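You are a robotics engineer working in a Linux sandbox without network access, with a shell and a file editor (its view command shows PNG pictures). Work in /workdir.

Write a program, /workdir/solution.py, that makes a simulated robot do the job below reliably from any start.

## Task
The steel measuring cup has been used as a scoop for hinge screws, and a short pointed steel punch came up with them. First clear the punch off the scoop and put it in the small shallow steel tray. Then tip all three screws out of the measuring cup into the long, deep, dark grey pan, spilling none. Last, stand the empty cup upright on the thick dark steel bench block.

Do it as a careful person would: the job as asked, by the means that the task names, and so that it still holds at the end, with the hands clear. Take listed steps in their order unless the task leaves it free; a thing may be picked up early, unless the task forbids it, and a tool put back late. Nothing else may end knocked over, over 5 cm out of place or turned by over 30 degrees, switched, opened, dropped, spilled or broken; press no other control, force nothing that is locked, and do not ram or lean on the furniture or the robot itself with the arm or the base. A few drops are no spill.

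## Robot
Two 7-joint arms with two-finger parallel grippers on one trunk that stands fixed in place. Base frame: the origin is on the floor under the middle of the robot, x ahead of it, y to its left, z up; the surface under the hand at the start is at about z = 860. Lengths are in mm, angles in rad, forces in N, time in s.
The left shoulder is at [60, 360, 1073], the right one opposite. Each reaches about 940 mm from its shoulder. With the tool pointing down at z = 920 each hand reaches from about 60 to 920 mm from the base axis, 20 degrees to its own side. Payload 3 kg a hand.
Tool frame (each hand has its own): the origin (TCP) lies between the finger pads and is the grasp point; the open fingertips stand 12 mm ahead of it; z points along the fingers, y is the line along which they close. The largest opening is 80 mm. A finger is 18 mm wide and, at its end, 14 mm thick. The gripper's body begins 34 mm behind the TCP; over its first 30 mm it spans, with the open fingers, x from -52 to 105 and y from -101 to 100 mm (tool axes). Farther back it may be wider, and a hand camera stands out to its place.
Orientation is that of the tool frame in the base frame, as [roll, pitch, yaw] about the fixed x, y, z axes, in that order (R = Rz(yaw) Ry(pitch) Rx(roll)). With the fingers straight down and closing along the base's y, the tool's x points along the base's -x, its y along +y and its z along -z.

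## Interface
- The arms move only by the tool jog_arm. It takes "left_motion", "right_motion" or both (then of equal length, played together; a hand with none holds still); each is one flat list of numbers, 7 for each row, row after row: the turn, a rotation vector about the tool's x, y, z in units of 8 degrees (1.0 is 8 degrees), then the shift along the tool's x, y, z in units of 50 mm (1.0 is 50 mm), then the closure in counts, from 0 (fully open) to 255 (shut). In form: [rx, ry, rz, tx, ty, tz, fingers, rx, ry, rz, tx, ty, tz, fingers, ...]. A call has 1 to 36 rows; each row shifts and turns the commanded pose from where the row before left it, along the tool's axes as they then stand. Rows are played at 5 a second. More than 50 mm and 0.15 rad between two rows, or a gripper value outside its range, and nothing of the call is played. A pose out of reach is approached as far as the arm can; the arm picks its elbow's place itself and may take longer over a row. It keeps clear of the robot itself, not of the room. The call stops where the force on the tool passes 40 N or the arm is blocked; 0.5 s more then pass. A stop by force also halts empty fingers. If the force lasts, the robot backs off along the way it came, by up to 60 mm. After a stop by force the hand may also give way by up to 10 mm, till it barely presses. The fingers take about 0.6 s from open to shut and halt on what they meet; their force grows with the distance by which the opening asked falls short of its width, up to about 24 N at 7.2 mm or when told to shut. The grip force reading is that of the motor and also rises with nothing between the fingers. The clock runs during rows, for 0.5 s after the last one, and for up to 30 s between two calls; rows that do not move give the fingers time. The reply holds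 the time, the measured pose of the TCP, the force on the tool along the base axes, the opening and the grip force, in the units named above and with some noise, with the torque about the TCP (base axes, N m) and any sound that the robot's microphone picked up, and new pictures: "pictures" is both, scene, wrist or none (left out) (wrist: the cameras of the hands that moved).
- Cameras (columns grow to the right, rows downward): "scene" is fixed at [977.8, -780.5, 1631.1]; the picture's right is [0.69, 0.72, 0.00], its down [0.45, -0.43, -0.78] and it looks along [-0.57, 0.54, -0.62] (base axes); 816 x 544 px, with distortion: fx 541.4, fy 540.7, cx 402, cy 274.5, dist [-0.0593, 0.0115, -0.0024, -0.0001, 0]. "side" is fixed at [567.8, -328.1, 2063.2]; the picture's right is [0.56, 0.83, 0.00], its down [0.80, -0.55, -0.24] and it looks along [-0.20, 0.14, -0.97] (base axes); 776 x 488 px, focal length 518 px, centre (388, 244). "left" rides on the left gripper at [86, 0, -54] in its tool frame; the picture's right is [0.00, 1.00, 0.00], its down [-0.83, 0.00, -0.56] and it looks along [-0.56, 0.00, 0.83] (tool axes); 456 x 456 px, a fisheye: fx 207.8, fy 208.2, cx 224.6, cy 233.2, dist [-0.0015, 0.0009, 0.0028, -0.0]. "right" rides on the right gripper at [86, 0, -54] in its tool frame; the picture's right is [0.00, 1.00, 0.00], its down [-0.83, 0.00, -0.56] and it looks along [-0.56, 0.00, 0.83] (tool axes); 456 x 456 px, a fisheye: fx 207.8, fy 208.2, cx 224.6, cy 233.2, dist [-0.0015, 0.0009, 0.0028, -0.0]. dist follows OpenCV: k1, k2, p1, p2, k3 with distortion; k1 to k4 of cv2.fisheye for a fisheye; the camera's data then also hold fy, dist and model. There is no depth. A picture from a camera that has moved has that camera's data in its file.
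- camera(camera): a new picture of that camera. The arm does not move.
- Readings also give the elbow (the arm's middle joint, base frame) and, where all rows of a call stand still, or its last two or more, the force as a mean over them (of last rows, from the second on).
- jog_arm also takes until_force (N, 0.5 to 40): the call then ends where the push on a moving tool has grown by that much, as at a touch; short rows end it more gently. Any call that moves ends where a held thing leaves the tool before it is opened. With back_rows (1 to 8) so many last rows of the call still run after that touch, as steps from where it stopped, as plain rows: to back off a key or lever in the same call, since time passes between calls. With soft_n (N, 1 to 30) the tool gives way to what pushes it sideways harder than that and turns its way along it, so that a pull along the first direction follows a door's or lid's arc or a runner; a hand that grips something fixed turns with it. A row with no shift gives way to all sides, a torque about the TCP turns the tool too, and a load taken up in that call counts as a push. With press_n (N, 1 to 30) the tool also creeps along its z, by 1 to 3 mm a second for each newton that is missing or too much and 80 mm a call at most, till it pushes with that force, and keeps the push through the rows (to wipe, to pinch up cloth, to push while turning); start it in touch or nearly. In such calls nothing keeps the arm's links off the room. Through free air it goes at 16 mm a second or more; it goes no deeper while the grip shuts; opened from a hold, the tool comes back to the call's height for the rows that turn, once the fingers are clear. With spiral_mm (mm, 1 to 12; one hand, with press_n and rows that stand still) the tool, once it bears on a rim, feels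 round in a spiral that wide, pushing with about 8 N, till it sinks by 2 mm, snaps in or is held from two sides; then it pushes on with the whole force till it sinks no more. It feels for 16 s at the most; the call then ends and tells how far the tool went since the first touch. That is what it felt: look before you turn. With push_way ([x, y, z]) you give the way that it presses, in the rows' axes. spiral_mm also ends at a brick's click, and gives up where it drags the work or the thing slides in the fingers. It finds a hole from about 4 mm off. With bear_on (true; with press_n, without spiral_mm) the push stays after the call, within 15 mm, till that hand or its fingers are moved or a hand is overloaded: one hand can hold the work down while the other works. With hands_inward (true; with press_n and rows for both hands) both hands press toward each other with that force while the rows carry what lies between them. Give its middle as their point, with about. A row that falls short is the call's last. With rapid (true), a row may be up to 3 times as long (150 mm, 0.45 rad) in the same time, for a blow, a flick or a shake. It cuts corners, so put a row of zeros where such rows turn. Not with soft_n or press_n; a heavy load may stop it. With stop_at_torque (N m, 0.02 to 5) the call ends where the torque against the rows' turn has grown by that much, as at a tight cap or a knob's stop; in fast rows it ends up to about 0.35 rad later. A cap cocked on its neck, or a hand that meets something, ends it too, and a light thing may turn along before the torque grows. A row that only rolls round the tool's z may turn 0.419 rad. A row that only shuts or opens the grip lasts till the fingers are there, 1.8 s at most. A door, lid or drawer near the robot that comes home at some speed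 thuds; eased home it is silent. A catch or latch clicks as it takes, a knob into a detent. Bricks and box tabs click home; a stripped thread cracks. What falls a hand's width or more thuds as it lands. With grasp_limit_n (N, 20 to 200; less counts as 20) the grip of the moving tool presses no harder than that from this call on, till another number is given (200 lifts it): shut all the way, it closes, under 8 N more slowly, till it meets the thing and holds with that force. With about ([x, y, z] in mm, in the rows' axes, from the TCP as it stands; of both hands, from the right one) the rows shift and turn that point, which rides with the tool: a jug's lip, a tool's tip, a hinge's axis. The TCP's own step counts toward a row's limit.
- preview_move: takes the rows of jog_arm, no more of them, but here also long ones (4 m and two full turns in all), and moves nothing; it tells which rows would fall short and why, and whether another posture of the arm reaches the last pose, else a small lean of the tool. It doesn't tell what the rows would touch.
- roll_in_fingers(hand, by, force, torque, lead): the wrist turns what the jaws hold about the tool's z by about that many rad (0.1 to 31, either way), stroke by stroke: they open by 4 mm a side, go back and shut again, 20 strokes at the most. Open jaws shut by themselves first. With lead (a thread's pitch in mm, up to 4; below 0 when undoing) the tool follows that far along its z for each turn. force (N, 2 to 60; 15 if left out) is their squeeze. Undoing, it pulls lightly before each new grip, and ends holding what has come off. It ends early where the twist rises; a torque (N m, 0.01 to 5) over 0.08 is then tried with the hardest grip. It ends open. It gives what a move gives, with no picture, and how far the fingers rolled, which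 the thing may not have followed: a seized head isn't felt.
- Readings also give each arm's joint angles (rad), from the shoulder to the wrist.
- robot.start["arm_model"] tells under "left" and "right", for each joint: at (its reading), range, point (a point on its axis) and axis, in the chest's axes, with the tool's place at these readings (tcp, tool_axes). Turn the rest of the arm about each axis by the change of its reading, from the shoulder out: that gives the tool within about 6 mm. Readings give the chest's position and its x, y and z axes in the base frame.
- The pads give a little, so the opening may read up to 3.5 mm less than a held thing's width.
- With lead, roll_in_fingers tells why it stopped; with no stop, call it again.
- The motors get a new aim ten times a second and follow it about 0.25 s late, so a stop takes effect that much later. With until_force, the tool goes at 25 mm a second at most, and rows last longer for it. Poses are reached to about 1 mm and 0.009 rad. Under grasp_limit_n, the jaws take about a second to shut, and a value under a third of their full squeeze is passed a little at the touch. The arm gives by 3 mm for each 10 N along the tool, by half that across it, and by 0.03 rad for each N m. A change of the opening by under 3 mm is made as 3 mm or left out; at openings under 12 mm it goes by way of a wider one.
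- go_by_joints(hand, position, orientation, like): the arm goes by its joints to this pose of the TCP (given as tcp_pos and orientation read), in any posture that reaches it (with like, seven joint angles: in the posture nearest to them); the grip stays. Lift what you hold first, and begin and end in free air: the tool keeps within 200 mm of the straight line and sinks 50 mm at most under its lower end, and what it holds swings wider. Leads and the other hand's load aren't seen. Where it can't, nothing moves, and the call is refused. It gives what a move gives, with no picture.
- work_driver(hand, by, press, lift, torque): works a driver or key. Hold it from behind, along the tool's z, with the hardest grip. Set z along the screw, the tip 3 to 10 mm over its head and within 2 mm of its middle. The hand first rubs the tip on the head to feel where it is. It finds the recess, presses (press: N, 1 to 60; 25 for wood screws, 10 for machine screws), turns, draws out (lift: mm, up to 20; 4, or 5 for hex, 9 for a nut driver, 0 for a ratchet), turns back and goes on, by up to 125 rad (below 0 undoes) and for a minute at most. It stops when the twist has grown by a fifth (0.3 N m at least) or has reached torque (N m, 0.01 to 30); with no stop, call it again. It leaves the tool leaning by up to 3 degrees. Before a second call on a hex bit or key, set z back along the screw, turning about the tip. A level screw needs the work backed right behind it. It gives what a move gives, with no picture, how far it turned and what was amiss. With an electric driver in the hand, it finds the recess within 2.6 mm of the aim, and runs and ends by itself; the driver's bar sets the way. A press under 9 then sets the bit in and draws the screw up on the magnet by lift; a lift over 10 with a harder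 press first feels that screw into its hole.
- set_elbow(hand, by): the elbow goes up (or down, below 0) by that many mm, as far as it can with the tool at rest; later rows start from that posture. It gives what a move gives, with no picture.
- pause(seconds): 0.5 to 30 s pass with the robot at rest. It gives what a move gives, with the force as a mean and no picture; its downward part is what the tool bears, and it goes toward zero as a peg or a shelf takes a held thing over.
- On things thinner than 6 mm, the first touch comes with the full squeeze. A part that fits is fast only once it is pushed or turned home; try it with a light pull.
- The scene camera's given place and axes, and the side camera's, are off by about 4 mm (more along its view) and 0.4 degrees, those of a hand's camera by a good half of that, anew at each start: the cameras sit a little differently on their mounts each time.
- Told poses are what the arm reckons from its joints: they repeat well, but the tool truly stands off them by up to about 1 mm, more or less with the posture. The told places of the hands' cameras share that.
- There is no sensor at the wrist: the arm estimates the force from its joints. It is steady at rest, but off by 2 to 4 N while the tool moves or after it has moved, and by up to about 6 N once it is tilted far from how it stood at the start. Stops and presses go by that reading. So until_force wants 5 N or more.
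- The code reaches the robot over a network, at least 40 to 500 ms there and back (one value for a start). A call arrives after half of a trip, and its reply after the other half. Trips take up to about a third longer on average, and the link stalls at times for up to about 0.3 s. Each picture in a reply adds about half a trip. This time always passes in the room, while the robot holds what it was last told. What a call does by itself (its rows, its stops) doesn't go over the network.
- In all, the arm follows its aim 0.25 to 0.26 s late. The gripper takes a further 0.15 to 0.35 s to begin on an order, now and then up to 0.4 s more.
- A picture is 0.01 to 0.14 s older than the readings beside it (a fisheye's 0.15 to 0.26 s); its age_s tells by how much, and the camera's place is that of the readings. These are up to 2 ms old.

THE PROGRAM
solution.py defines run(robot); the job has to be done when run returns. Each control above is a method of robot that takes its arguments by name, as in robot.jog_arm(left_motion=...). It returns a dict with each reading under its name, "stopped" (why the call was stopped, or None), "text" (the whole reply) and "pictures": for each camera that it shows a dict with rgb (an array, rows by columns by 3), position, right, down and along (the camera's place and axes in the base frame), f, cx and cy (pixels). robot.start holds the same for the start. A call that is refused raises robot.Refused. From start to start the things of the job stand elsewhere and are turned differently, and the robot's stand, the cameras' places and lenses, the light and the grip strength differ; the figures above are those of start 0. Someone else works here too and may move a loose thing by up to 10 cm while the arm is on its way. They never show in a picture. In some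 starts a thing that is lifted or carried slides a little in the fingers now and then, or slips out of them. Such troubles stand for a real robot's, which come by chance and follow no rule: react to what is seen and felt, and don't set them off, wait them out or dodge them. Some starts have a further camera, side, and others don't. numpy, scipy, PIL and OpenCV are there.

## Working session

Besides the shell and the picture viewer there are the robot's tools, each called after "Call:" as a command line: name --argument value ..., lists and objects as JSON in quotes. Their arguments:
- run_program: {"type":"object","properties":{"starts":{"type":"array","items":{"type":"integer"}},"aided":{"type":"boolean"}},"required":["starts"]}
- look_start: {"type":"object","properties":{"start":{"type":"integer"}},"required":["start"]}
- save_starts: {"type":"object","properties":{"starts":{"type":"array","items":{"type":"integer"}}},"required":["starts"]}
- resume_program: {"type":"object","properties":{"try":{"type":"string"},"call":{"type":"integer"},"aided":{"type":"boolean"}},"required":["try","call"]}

Start 0 reads:
time_s: 0.0
left_tcp_pos: [608.2, 192.9, 1283.9]
left_orientation: [-3.141, 0.0, 3.141]
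left_ft_force: [0.0, 0.0, 0.0]
left_wrist_torque: [0.0, 0.0, 0.0]
left_opening: 79.9
left_gripper_force: 0.0
left_joint angles: [0.206, 0.082, 0.096, 1.419, -0.009, 1.641, 0.3]
left_elbow: [164.0, 329.7, 1381.1]
right_tcp_pos: [527.3, -291.1, 1216.3]
right_orientation: [3.141, 0.0, -3.141]
right_ft_force: [0.0, 0.0, 0.0]
right_wrist_torque: [0.0, 0.0, 0.0]
right_opening: 79.9
right_gripper_force: 0.0
right_joint angles: [0.059, -0.281, 0.075, 2.002, 0.021, 1.419, 0.129]
right_elbow: [51.1, -354.0, 1399.0]
chest position: [-0.2, 0.0, 1073.2]
chest axes: [[1.0, 0.0, 0.0], [0.0, 1.0, 0.0], [0.0, 0.0, 1.0]]
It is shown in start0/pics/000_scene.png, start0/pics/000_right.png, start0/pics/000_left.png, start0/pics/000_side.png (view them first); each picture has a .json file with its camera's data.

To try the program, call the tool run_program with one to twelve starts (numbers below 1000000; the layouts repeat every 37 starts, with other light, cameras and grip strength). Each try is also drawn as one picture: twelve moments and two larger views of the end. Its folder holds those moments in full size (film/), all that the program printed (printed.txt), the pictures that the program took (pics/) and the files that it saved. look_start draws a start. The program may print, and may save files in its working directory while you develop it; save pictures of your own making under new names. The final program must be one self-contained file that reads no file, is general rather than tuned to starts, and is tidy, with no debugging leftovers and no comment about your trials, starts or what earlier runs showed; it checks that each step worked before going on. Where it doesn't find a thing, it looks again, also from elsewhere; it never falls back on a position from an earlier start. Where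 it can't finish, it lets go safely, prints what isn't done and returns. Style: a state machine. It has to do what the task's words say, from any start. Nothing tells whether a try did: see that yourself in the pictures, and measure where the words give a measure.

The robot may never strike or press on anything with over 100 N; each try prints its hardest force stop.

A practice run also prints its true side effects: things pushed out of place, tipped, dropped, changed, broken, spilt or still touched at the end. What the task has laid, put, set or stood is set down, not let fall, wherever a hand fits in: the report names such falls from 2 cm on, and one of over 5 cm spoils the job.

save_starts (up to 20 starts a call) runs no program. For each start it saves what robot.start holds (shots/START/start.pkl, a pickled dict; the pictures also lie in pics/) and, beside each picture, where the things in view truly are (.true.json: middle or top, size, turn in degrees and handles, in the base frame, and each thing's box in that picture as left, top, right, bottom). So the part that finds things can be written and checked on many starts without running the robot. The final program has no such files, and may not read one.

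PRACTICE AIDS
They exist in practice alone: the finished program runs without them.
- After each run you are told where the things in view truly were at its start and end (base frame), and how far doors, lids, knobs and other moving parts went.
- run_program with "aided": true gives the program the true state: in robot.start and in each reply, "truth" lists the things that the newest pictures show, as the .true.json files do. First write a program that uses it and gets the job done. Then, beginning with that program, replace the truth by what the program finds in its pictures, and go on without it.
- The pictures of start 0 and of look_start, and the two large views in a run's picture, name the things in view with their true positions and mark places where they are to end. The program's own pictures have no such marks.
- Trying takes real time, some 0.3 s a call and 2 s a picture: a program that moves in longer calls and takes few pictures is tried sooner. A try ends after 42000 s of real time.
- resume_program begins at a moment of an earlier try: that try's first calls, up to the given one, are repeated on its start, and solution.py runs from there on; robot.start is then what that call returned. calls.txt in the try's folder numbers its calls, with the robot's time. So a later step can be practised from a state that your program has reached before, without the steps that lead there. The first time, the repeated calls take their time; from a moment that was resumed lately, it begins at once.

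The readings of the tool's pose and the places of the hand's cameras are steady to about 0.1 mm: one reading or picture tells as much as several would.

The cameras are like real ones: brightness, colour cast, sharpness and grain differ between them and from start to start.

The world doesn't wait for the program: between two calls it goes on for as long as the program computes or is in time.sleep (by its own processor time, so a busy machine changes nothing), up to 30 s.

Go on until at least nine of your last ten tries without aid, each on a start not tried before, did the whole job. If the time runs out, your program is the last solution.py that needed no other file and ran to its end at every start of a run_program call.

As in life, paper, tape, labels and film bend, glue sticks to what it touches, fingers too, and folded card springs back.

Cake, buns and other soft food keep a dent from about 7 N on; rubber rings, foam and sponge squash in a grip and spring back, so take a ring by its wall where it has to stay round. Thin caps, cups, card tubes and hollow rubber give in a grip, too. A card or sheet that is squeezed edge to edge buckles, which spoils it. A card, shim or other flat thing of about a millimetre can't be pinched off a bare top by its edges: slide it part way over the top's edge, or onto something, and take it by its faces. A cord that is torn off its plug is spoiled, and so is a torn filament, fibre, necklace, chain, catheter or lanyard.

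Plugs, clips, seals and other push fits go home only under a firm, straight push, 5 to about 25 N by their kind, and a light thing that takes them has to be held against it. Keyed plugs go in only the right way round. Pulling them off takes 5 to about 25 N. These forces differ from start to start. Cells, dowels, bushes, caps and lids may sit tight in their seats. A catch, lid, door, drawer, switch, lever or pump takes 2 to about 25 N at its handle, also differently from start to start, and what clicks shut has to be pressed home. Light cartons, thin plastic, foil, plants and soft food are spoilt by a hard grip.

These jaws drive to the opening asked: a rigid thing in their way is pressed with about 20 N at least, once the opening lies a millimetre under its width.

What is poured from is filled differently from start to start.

```bash
cd /workdir; ls -laR . | head -50; nproc; free -g; python3 -c "import cv2, numpy, scipy; print(cv2.__version__, numpy.__version__, scipy.__version__)"; python3 --version; pip list 2>/dev/null
```

```text
.:
total 16
drwxr-xr-x  4 agent agent 4096 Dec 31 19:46 .
drwxr-xr-x 22 root  root  4096 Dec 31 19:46 ..
drwxr-xr-x  2 agent agent 4096 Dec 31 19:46 pics
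drwxr-xr-x  3 agent agent 4096 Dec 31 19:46 start0

./pics:
total 8
drwxr-xr-x 2 agent agent 4096 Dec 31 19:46 .
drwxr-xr-x 4 agent agent 4096 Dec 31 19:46 ..

./start0:
total 12
drwxr-xr-x 3 agent agent 4096 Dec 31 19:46 .
drwxr-xr-x 4 agent agent 4096 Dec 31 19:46 ..
drwxr-xr-x 2 agent agent 4096 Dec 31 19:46 pics

./start0/pics:
total 1616
drwxr-xr-x 2 agent agent   4096 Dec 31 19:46 .
drwxr-xr-x 3 agent agent   4096 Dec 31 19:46 ..
-rw-r--r-- 1 agent agent    267 Jan  1  1970 000_left.json
-rw-r--r-- 1 agent agent 233279 Jan  1  1970 000_left.png
-rw-r--r-- 1 agent agent    268 Jan  1  1970 000_right.json
-rw-r--r-- 1 agent agent 263511 Jan  1  1970 000_right.png
-rw-r--r-- 1 agent agent    275 Jan  1  1970 000_scene.json
-rw-r--r-- 1 agent agent 592936 Jan  1  1970 000_scene.png
-rw-r--r-- 1 agent agent    195 Jan  1  1970 000_side.json
-rw-r--r-- 1 agent agent 534382 Jan  1  1970 000_side.png
2
               total        used        free      shared  buff/cache   available
Mem:               3           0           3           0           0           3
Swap:              0           0           0
4.12.0 2.3.5 1.16.1
Python 3.13.15
```

View /workdir/start0/pics/000_scene.png

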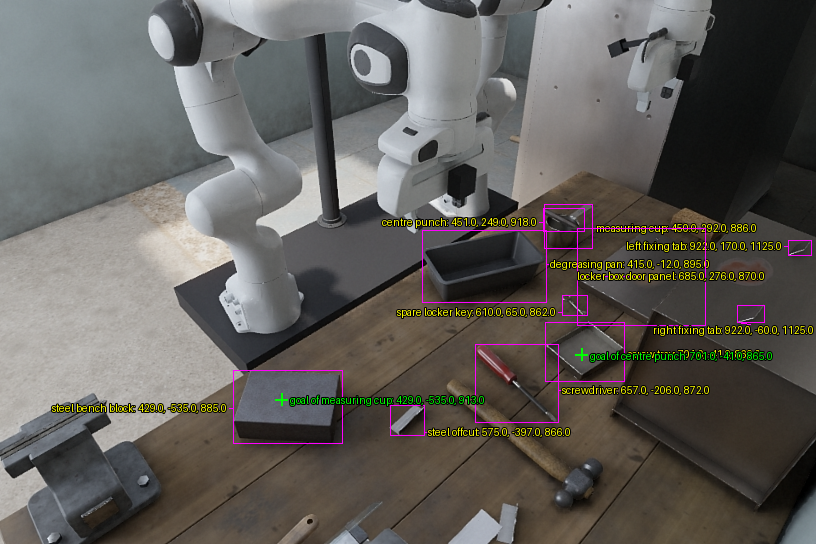

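View /workdir/start0/pics/000_right.png

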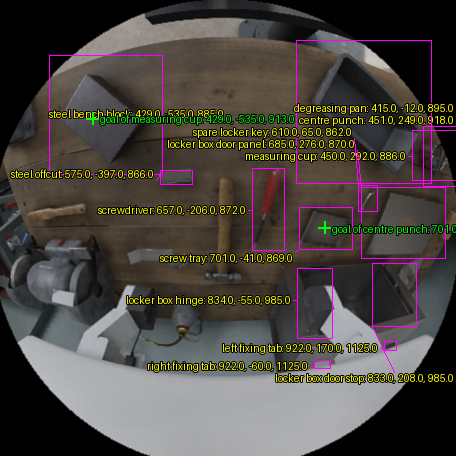

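View /workdir/start0/pics/000_left.png

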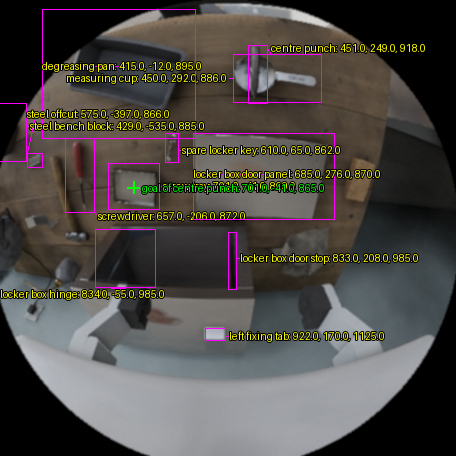

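View /workdir/start0/pics/000_side.png

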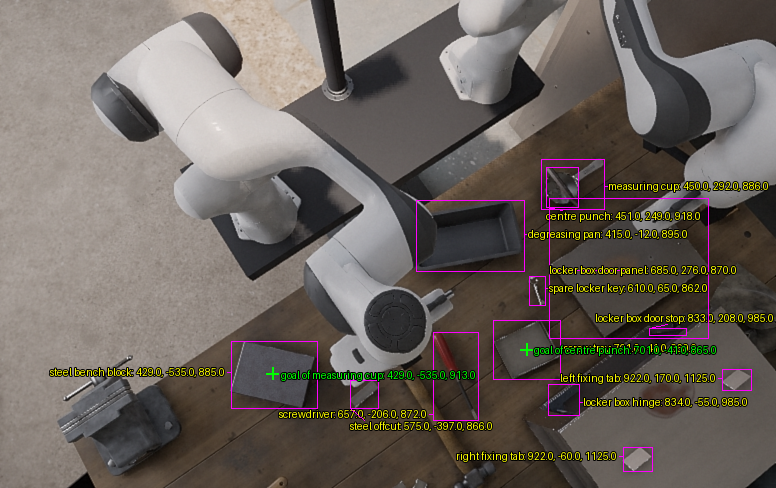

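Call:
save_starts --starts '[0,1,2,3,4,5,6,7,8,9,10,11,12,13,14,15,16,17,18,19]'

```text
shots/0: start.pkl, pics/000_scene.true.json, pics/000_right.true.json, pics/000_left.true.json, pics/000_side.true.json
shots/1: start.pkl, pics/000_scene.true.json, pics/000_right.true.json, pics/000_left.true.json, pics/000_side.true.json
shots/2: start.pkl, pics/000_scene.true.json, pics/000_right.true.json, pics/000_left.true.json, pics/000_side.true.json
shots/3: start.pkl, pics/000_scene.true.json, pics/000_right.true.json, pics/000_left.true.json, pics/000_side.true.json
shots/4: start.pkl, pics/000_scene.true.json, pics/000_right.true.json, pics/000_left.true.json, pics/000_side.true.json
shots/5: start.pkl, pics/000_scene.true.json, pics/000_right.true.json, pics/000_left.true.json, pics/000_side.true.json
shots/6: start.pkl, pics/000_scene.true.json, pics/000_right.true.json, pics/000_left.true.json, pics/000_side.true.json
shots/7: start.pkl, pics/000_scene.true.json, pics/000_right.true.json, pics/000_left.true.json, pics/000_side.true.json
shots/8: start.pkl, pics/000_scene.true.json, pics/000_right.true.json, pics/000_left.true.json, pics/000_side.true.json
shots/9: start.pkl, pics/000_scene.true.json, pics/000_right.true.json, pics/000_left.true.json, pics/000_side.true.json
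shots/10: start.pkl, pics/000_scene.true.json, pics/000_right.true.json, pics/000_left.true.json, pics/000_side.true.json
shots/11: start.pkl, pics/000_scene.true.json, pics/000_right.true.json, pics/000_left.true.json, pics/000_side.true.json
shots/12: start.pkl, pics/000_scene.true.json, pics/000_right.true.json, pics/000_left.true.json, pics/000_side.true.json
shots/13: start.pkl, pics/000_scene.true.json, pics/000_right.true.json, pics/000_left.true.json, pics/000_side.true.json
shots/14: start.pkl, pics/000_scene.true.json, pics/000_right.true.json, pics/000_left.true.json, pics/000_side.true.json
shots/15: start.pkl, pics/000_scene.true.json, pics/000_right.true.json, pics/000_left.true.json, pics/000_side.true.json
shots/16: start.pkl, pics/000_scene.true.json, pics/000_right.true.json, pics/000_left.true.json, pics/000_side.true.json
shots/17: start.pkl, pics/000_scene.true.json, pics/000_right.true.json, pics/000_left.true.json, pics/000_side.true.json
shots/18: start.pkl, pics/000_scene.true.json, pics/000_right.true.json, pics/000_left.true.json, pics/000_side.true.json
shots/19: start.pkl, pics/000_scene.true.json, pics/000_right.true.json, pics/000_left.true.json, pics/000_side.true.json
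```

```bash
cd /workdir; cat start0/pics/*.json; ls -R shots | head -40
```

```text
{"position": [524.4, 193.0, 1337.9], "right": [0.0005, 1.0, 0.0005], "down": [0.8266, -0.0007, 0.5629], "along": [0.5629, 0.0001, -0.8266], "f": 207.8, "cx": 224.6, "cy": 233.2, "fy": 208.2, "dist": [-0.0015, 0.0009, 0.0028, -0.0], "model": "fisheye", "age_s": 0.203}{"position": [441.4, -290.4, 1271.1], "right": [0.0005, 1.0, 0.0007], "down": [0.8266, -0.0008, 0.5629], "along": [0.5629, 0.0002, -0.8266], "f": 207.8, "cx": 224.6, "cy": 233.2, "fy": 208.2, "dist": [-0.0015, 0.0009, 0.0028, -0.0], "model": "fisheye", "age_s": 0.186}{"position": [977.8, -780.5, 1631.1], "right": [0.6897, 0.7241, 0.0], "down": [0.4522, -0.4307, -0.781], "along": [-0.5655, 0.5387, -0.6245], "f": 541.4, "cx": 402.0, "cy": 274.5, "fy": 540.7, "dist": [-0.0593, 0.0115, -0.0024, -0.0001, 0], "model": "radial", "age_s": 0.081}{"position": [567.8, -328.1, 2063.2], "right": [0.5649, 0.8252, 0.0], "down": [0.801, -0.5483, -0.2403], "along": [-0.1983, 0.1357, -0.9707], "f": 518.1, "cx": 388.0, "cy": 244.0, "age_s": 0.079}shots:
0
1
10
11
12
13
14
15
16
17
18
19
2
3
4
5
6
7
8
9

shots/0:
pics
start.pkl

shots/0/pics:
000_left.json
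000_left.png
000_left.true.json
000_right.json
000_right.png
000_right.true.json
000_scene.json
000_scene.png
000_scene.true.json
000_side.json
000_side.png
000_side.true.json
```

Call:
save_starts --starts '[20,21,22,23,24,25,26,27,28,29,30,31,32,33,34,35,36,37,38,39]'

```text
shots/20: start.pkl, pics/000_scene.true.json, pics/000_right.true.json, pics/000_left.true.json, pics/000_side.true.json
shots/21: start.pkl, pics/000_scene.true.json, pics/000_right.true.json, pics/000_left.true.json, pics/000_side.true.json
shots/22: start.pkl, pics/000_scene.true.json, pics/000_right.true.json, pics/000_left.true.json, pics/000_side.true.json
shots/23: start.pkl, pics/000_scene.true.json, pics/000_right.true.json, pics/000_left.true.json, pics/000_side.true.json
shots/24: start.pkl, pics/000_scene.true.json, pics/000_right.true.json, pics/000_left.true.json, pics/000_side.true.json
shots/25: start.pkl, pics/000_scene.true.json, pics/000_right.true.json, pics/000_left.true.json, pics/000_side.true.json
shots/26: start.pkl, pics/000_scene.true.json, pics/000_right.true.json, pics/000_left.true.json, pics/000_side.true.json
shots/27: start.pkl, pics/000_scene.true.json, pics/000_right.true.json, pics/000_left.true.json, pics/000_side.true.json
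shots/28: start.pkl, pics/000_scene.true.json, pics/000_right.true.json, pics/000_left.true.json, pics/000_side.true.json
shots/29: start.pkl, pics/000_scene.true.json, pics/000_right.true.json, pics/000_left.true.json, pics/000_side.true.json
shots/30: start.pkl, pics/000_scene.true.json, pics/000_right.true.json, pics/000_left.true.json, pics/000_side.true.json
shots/31: start.pkl, pics/000_scene.true.json, pics/000_right.true.json, pics/000_left.true.json, pics/000_side.true.json
shots/32: start.pkl, pics/000_scene.true.json, pics/000_right.true.json, pics/000_left.true.json, pics/000_side.true.json
shots/33: start.pkl, pics/000_scene.true.json, pics/000_right.true.json, pics/000_left.true.json, pics/000_side.true.json
shots/34: start.pkl, pics/000_scene.true.json, pics/000_right.true.json, pics/000_left.true.json, pics/000_side.true.json
shots/35: start.pkl, pics/000_scene.true.json, pics/000_right.true.json, pics/000_left.true.json, pics/000_side.true.json
shots/36: start.pkl, pics/000_scene.true.json, pics/000_right.true.json, pics/000_left.true.json, pics/000_side.true.json
shots/37: start.pkl, pics/000_scene.true.json, pics/000_right.true.json, pics/000_left.true.json, pics/000_side.true.json
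shots/38: start.pkl, pics/000_scene.true.json, pics/000_right.true.json, pics/000_left.true.json, pics/000_side.true.json
shots/39: start.pkl, pics/000_scene.true.json, pics/000_right.true.json, pics/000_left.true.json, pics/000_side.true.json
```

```bash
cd /workdir; cat shots/0/pics/000_scene.true.json; echo; python3 -c "
import pickle
s=pickle.load(open('shots/0/start.pkl','rb'))
for k,v in s.items():
    if k=='pictures':
        for c,p in v.items():
            print(c,{a:(b.shape if a=='rgb' else b) for a,b in p.items()})
    else: print(k,':',v)
"
```

```text
{"time_s": 0.0, "things": [{"name": "centre punch", "centre": [451.0, 249.0, 918.0], "size": [15.0, 114.0, 15.0], "yaw": -91.0, "tilt": 2, "foot_top_z": [909.0, 927.0], "box": [543, 208, 584, 231]}, {"name": "screw tray", "centre": [701.0, -41.0, 869.0], "size": [120.0, 90.0, 18.0], "yaw": -100.0, "tilt": 0, "foot_top_z": [860.0, 878.0], "box": [545, 322, 624, 381]}, {"name": "measuring cup", "centre": [450.0, 292.0, 886.0], "size": [165.0, 78.0, 52.0], "yaw": 90.0, "tilt": 0, "foot_top_z": [860.0, 912.0], "handles": [[450.0, 341.0, 910.0]], "box": [544, 204, 592, 248]}, {"name": "degreasing pan", "centre": [415.0, -12.0, 895.0], "size": [250.0, 130.0, 70.0], "yaw": -114.0, "tilt": 0, "foot_top_z": [860.0, 930.0], "box": [422, 230, 546, 302]}, {"name": "steel bench block", "centre": [429.0, -535.0, 885.0], "size": [160.0, 110.0, 50.0], "yaw": 44.0, "tilt": 0, "foot_top_z": [860.0, 910.0], "box": [233, 370, 342, 443]}, {"name": "left fixing tab", "centre": [922.0, 170.0, 1125.0], "moves": "turns", "axis": [0.0, -1.0, 0.0], "pivot": [915.0, 170.0, 1115.0], "now": 50.0, "shut_open": [0.0, 60.0], "box": [788, 240, 811, 255]}, {"name": "screwdriver", "centre": [657.0, -206.0, 872.0], "size": [205.0, 25.0, 25.0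], "yaw": -10.0, "tilt": 0, "foot_top_z": [859.0, 885.0], "box": [475, 344, 558, 422]}, {"name": "steel offcut", "centre": [575.0, -397.0, 866.0], "size": [66.0, 22.0, 12.0], "yaw": -85.0, "tilt": 0, "foot_top_z": [860.0, 872.0], "box": [390, 405, 424, 435]}, {"name": "locker box door stop", "centre": [833.0, 208.0, 985.0], "moves": "turns", "axis": [0.0, 0.0, -1.0], "pivot": [838.0, 214.0, 882.0], "now": 40.0, "shut_open": [-45.0, 60.0]}, {"name": "locker box door panel", "centre": [685.0, 276.0, 870.0], "size": [307.0, 20.0, 201.0], "yaw": -92.0, "tilt": 90, "foot_top_z": [860.0, 880.0], "box": [577, 228, 705, 325]}, {"name": "right fixing tab", "centre": [922.0, -60.0, 1125.0], "moves": "turns", "axis": [0.0, -1.0, 0.0], "pivot": [915.0, -60.0, 1115.0], "now": 50.0, "shut_open": [0.0, 60.0], "box": [737, 305, 764, 322]}, {"name": "spare locker key", "centre": [610.0, 65.0, 862.0], "size": [68.0, 22.0, 4.0], "yaw": -20.0, "tilt": 0, "foot_top_z": [860.0, 864.0], "box": [562, 295, 587, 315]}, {"name": "locker box hinge", "centre": [834.0, -55.0, 985.0], "moves": "turns", "axis": [0.0, 0.0, 1.0], "pivot": [841.0, -68.0, 882.0], "now": 0.0, "shut_open": [0.0, 95.0]}]}
stopped : None
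text : time_s: 0.0
left_tcp_pos: [608.2, 192.9, 1283.9]
left_orientation: [-3.141, 0.0, 3.141]
left_ft_force: [0.0, 0.0, 0.0]
left_wrist_torque: [0.0, 0.0, 0.0]
left_opening: 79.9
left_gripper_force: 0.0
left_joint angles: [0.206, 0.082, 0.096, 1.419, -0.009, 1.641, 0.3]
left_elbow: [164.0, 329.7, 1381.1]
right_tcp_pos: [527.3, -291.1, 1216.3]
right_orientation: [3.141, 0.0, -3.141]
right_ft_force: [0.0, 0.0, 0.0]
right_wrist_torque: [0.0, 0.0, 0.0]
right_opening: 79.9
right_gripper_force: 0.0
right_joint angles: [0.059, -0.281, 0.075, 2.002, 0.021, 1.419, 0.129]
right_elbow: [51.1, -354.0, 1399.0]
chest position: [-0.2, 0.0, 1073.2]
chest axes: [[1.0, 0.0, 0.0], [0.0, 1.0, 0.0], [0.0, 0.0, 1.0]]
time_s : 0.0
left_tcp_pos : [608.2, 192.9, 1283.9]
left_orientation : [-3.141, 0.0, 3.141]
left_ft_force : [0.0, 0.0, 0.0]
left_wrist_torque : [0.0, 0.0, 0.0]
left_opening : 79.9
left_gripper_force : 0.0
left_joint angles : [0.206, 0.082, 0.096, 1.419, -0.009, 1.641, 0.3]
left_elbow : [164.0, 329.7, 1381.1]
right_tcp_pos : [527.3, -291.1, 1216.3]
right_orientation : [3.141, 0.0, -3.141]
right_ft_force : [0.0, 0.0, 0.0]
right_wrist_torque : [0.0, 0.0, 0.0]
right_opening : 79.9
right_gripper_force : 0.0
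right_joint angles : [0.059, -0.281, 0.075, 2.002, 0.021, 1.419, 0.129]
right_elbow : [51.1, -354.0, 1399.0]
chest position : [-0.2, 0.0, 1073.2]
chest axes : [[1.0, 0.0, 0.0], [0.0, 1.0, 0.0], [0.0, 0.0, 1.0]]
scene {'position': array([ 977.8, -780.5, 1631.1]), 'right': array([0.6897, 0.7241, 0.    ]), 'down': array([ 0.4522, -0.4307, -0.781 ]), 'along': array([-0.5655,  0.5387, -0.6245]), 'f': 541.4, 'cx': 402.0, 'cy': 274.5, 'fy': 540.7, 'dist': array([-0.0593,  0.0115, -0.0024, -0.0001,  0.    ]), 'model': 'radial', 'age_s': 0.081, 'rgb': (544, 816, 3)}
right {'position': array([ 441.4, -290.4, 1271.1]), 'right': array([5.e-04, 1.e+00, 7.e-04]), 'down': array([ 8.266e-01, -8.000e-04,  5.629e-01]), 'along': array([ 5.629e-01,  2.000e-04, -8.266e-01]), 'f': 207.8, 'cx': 224.6, 'cy': 233.2, 'fy': 208.2, 'dist': array([-0.0015,  0.0009,  0.0028, -0.    ]), 'model': 'fisheye', 'age_s': 0.186, 'rgb': (456, 456, 3)}
left {'position': array([ 524.4,  193. , 1337.9]), 'right': array([5.e-04, 1.e+00, 5.e-04]), 'down': array([ 8.266e-01, -7.000e-04,  5.629e-01]), 'along': array([ 5.629e-01,  1.000e-04, -8.266e-01]), 'f': 207.8, 'cx': 224.6, 'cy': 233.2, 'fy': 208.2, 'dist': array([-0.0015,  0.0009,  0.0028, -0.    ]), 'model': 'fisheye', 'age_s': 0.203, 'rgb': (456, 456, 3)}
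side {'position': array([ 567.8, -328.1, 2063.2]), 'right': array([0.5649, 0.8252, 0.    ]), 'down': array([ 0.801 , -0.5483, -0.2403]), 'along': array([-0.1983,  0.1357, -0.9707]), 'f': 518.1, 'cx': 388.0, 'cy': 244.0, 'age_s': 0.079, 'rgb': (488, 776, 3)}
arm_model : {'left': {'at': [0.20595, 0.08151, 0.09582, 1.4186, -0.0082, 1.64131, 0.3002], 'range': [[-2.86234, 2.86234], [-1.72788, 1.72788], [-2.86234, 2.86234], [0.10472, 3.03687], [-2.86234, 2.86234], [-0.57596, 3.12414], [-3.64774, 2.07694]], 'point': [[60.0, 360.0, 0.0], [60.0, 360.0, 0.0], [85.2, 354.7, 314.9], [163.7, 330.3, 308.3], [524.1, 219.1, 417.8], [524.1, 219.1, 417.8], [608.2, 193.0, 310.8]], 'axis': [[0.0, 0.0, -1.0], [0.2045, 0.9789, 0.0], [-0.0798, 0.0167, -0.9967], [0.2969, 0.9549, -0.0078], [-0.9527, 0.2957, -0.0709], [0.2964, 0.9551, 0.0004], [-0.0007, -0.0002, 1.0]], 'slides': [False, False, False, False, False, False, False], 'tcp': [608.3, 193.0, 210.8], 'tool_axes': [[-1.0, 0.0007, -0.0007], [0.0007, 1.0, 0.0002], [0.0007, 0.0002, -1.0]]}, 'right': {'at': [0.05917, -0.2803, 0.07522, 2.00137, 0.02129, 1.41948, 0.12881], 'range': [[-2.86234, 2.86234], [-1.72788, 1.72788], [-2.86234, 2.86234], [0.10472, 3.03687], [-2.86234, 2.86234], [-0.57596, 3.12414], [-3.64774, 2.07694]], 'point': [[60.0, -360.0, 0.0], [60.0, -360.0, 0.0], [-27.3, -365.2, 303.7], [51.3, -354.3, 326.4], [439.9, -302.5, 350.3], [439.9, -302.5, 350.3], [527.2, -291.2, 243.3]], 'axis': [[0.0, 0.0, 1.0], [-0.0591, 0.9983, 0.0], [-0.2762, -0.0164, 0.961], [-0.131, 0.9912, -0.0208], [0.9805, 0.1264, -0.1503], [-0.1278, 0.9918, 0.0002], [0.0005, 0.0003, -1.0]], 'slides': [False, False, False, False, False, False, False], 'tcp': [527.2, -291.1, 143.3], 'tool_axes': [[-1.0, 0.0006, -0.0005], [0.0006, 1.0, 0.0003], [0.0005, 0.0003, -1.0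]]}}
```

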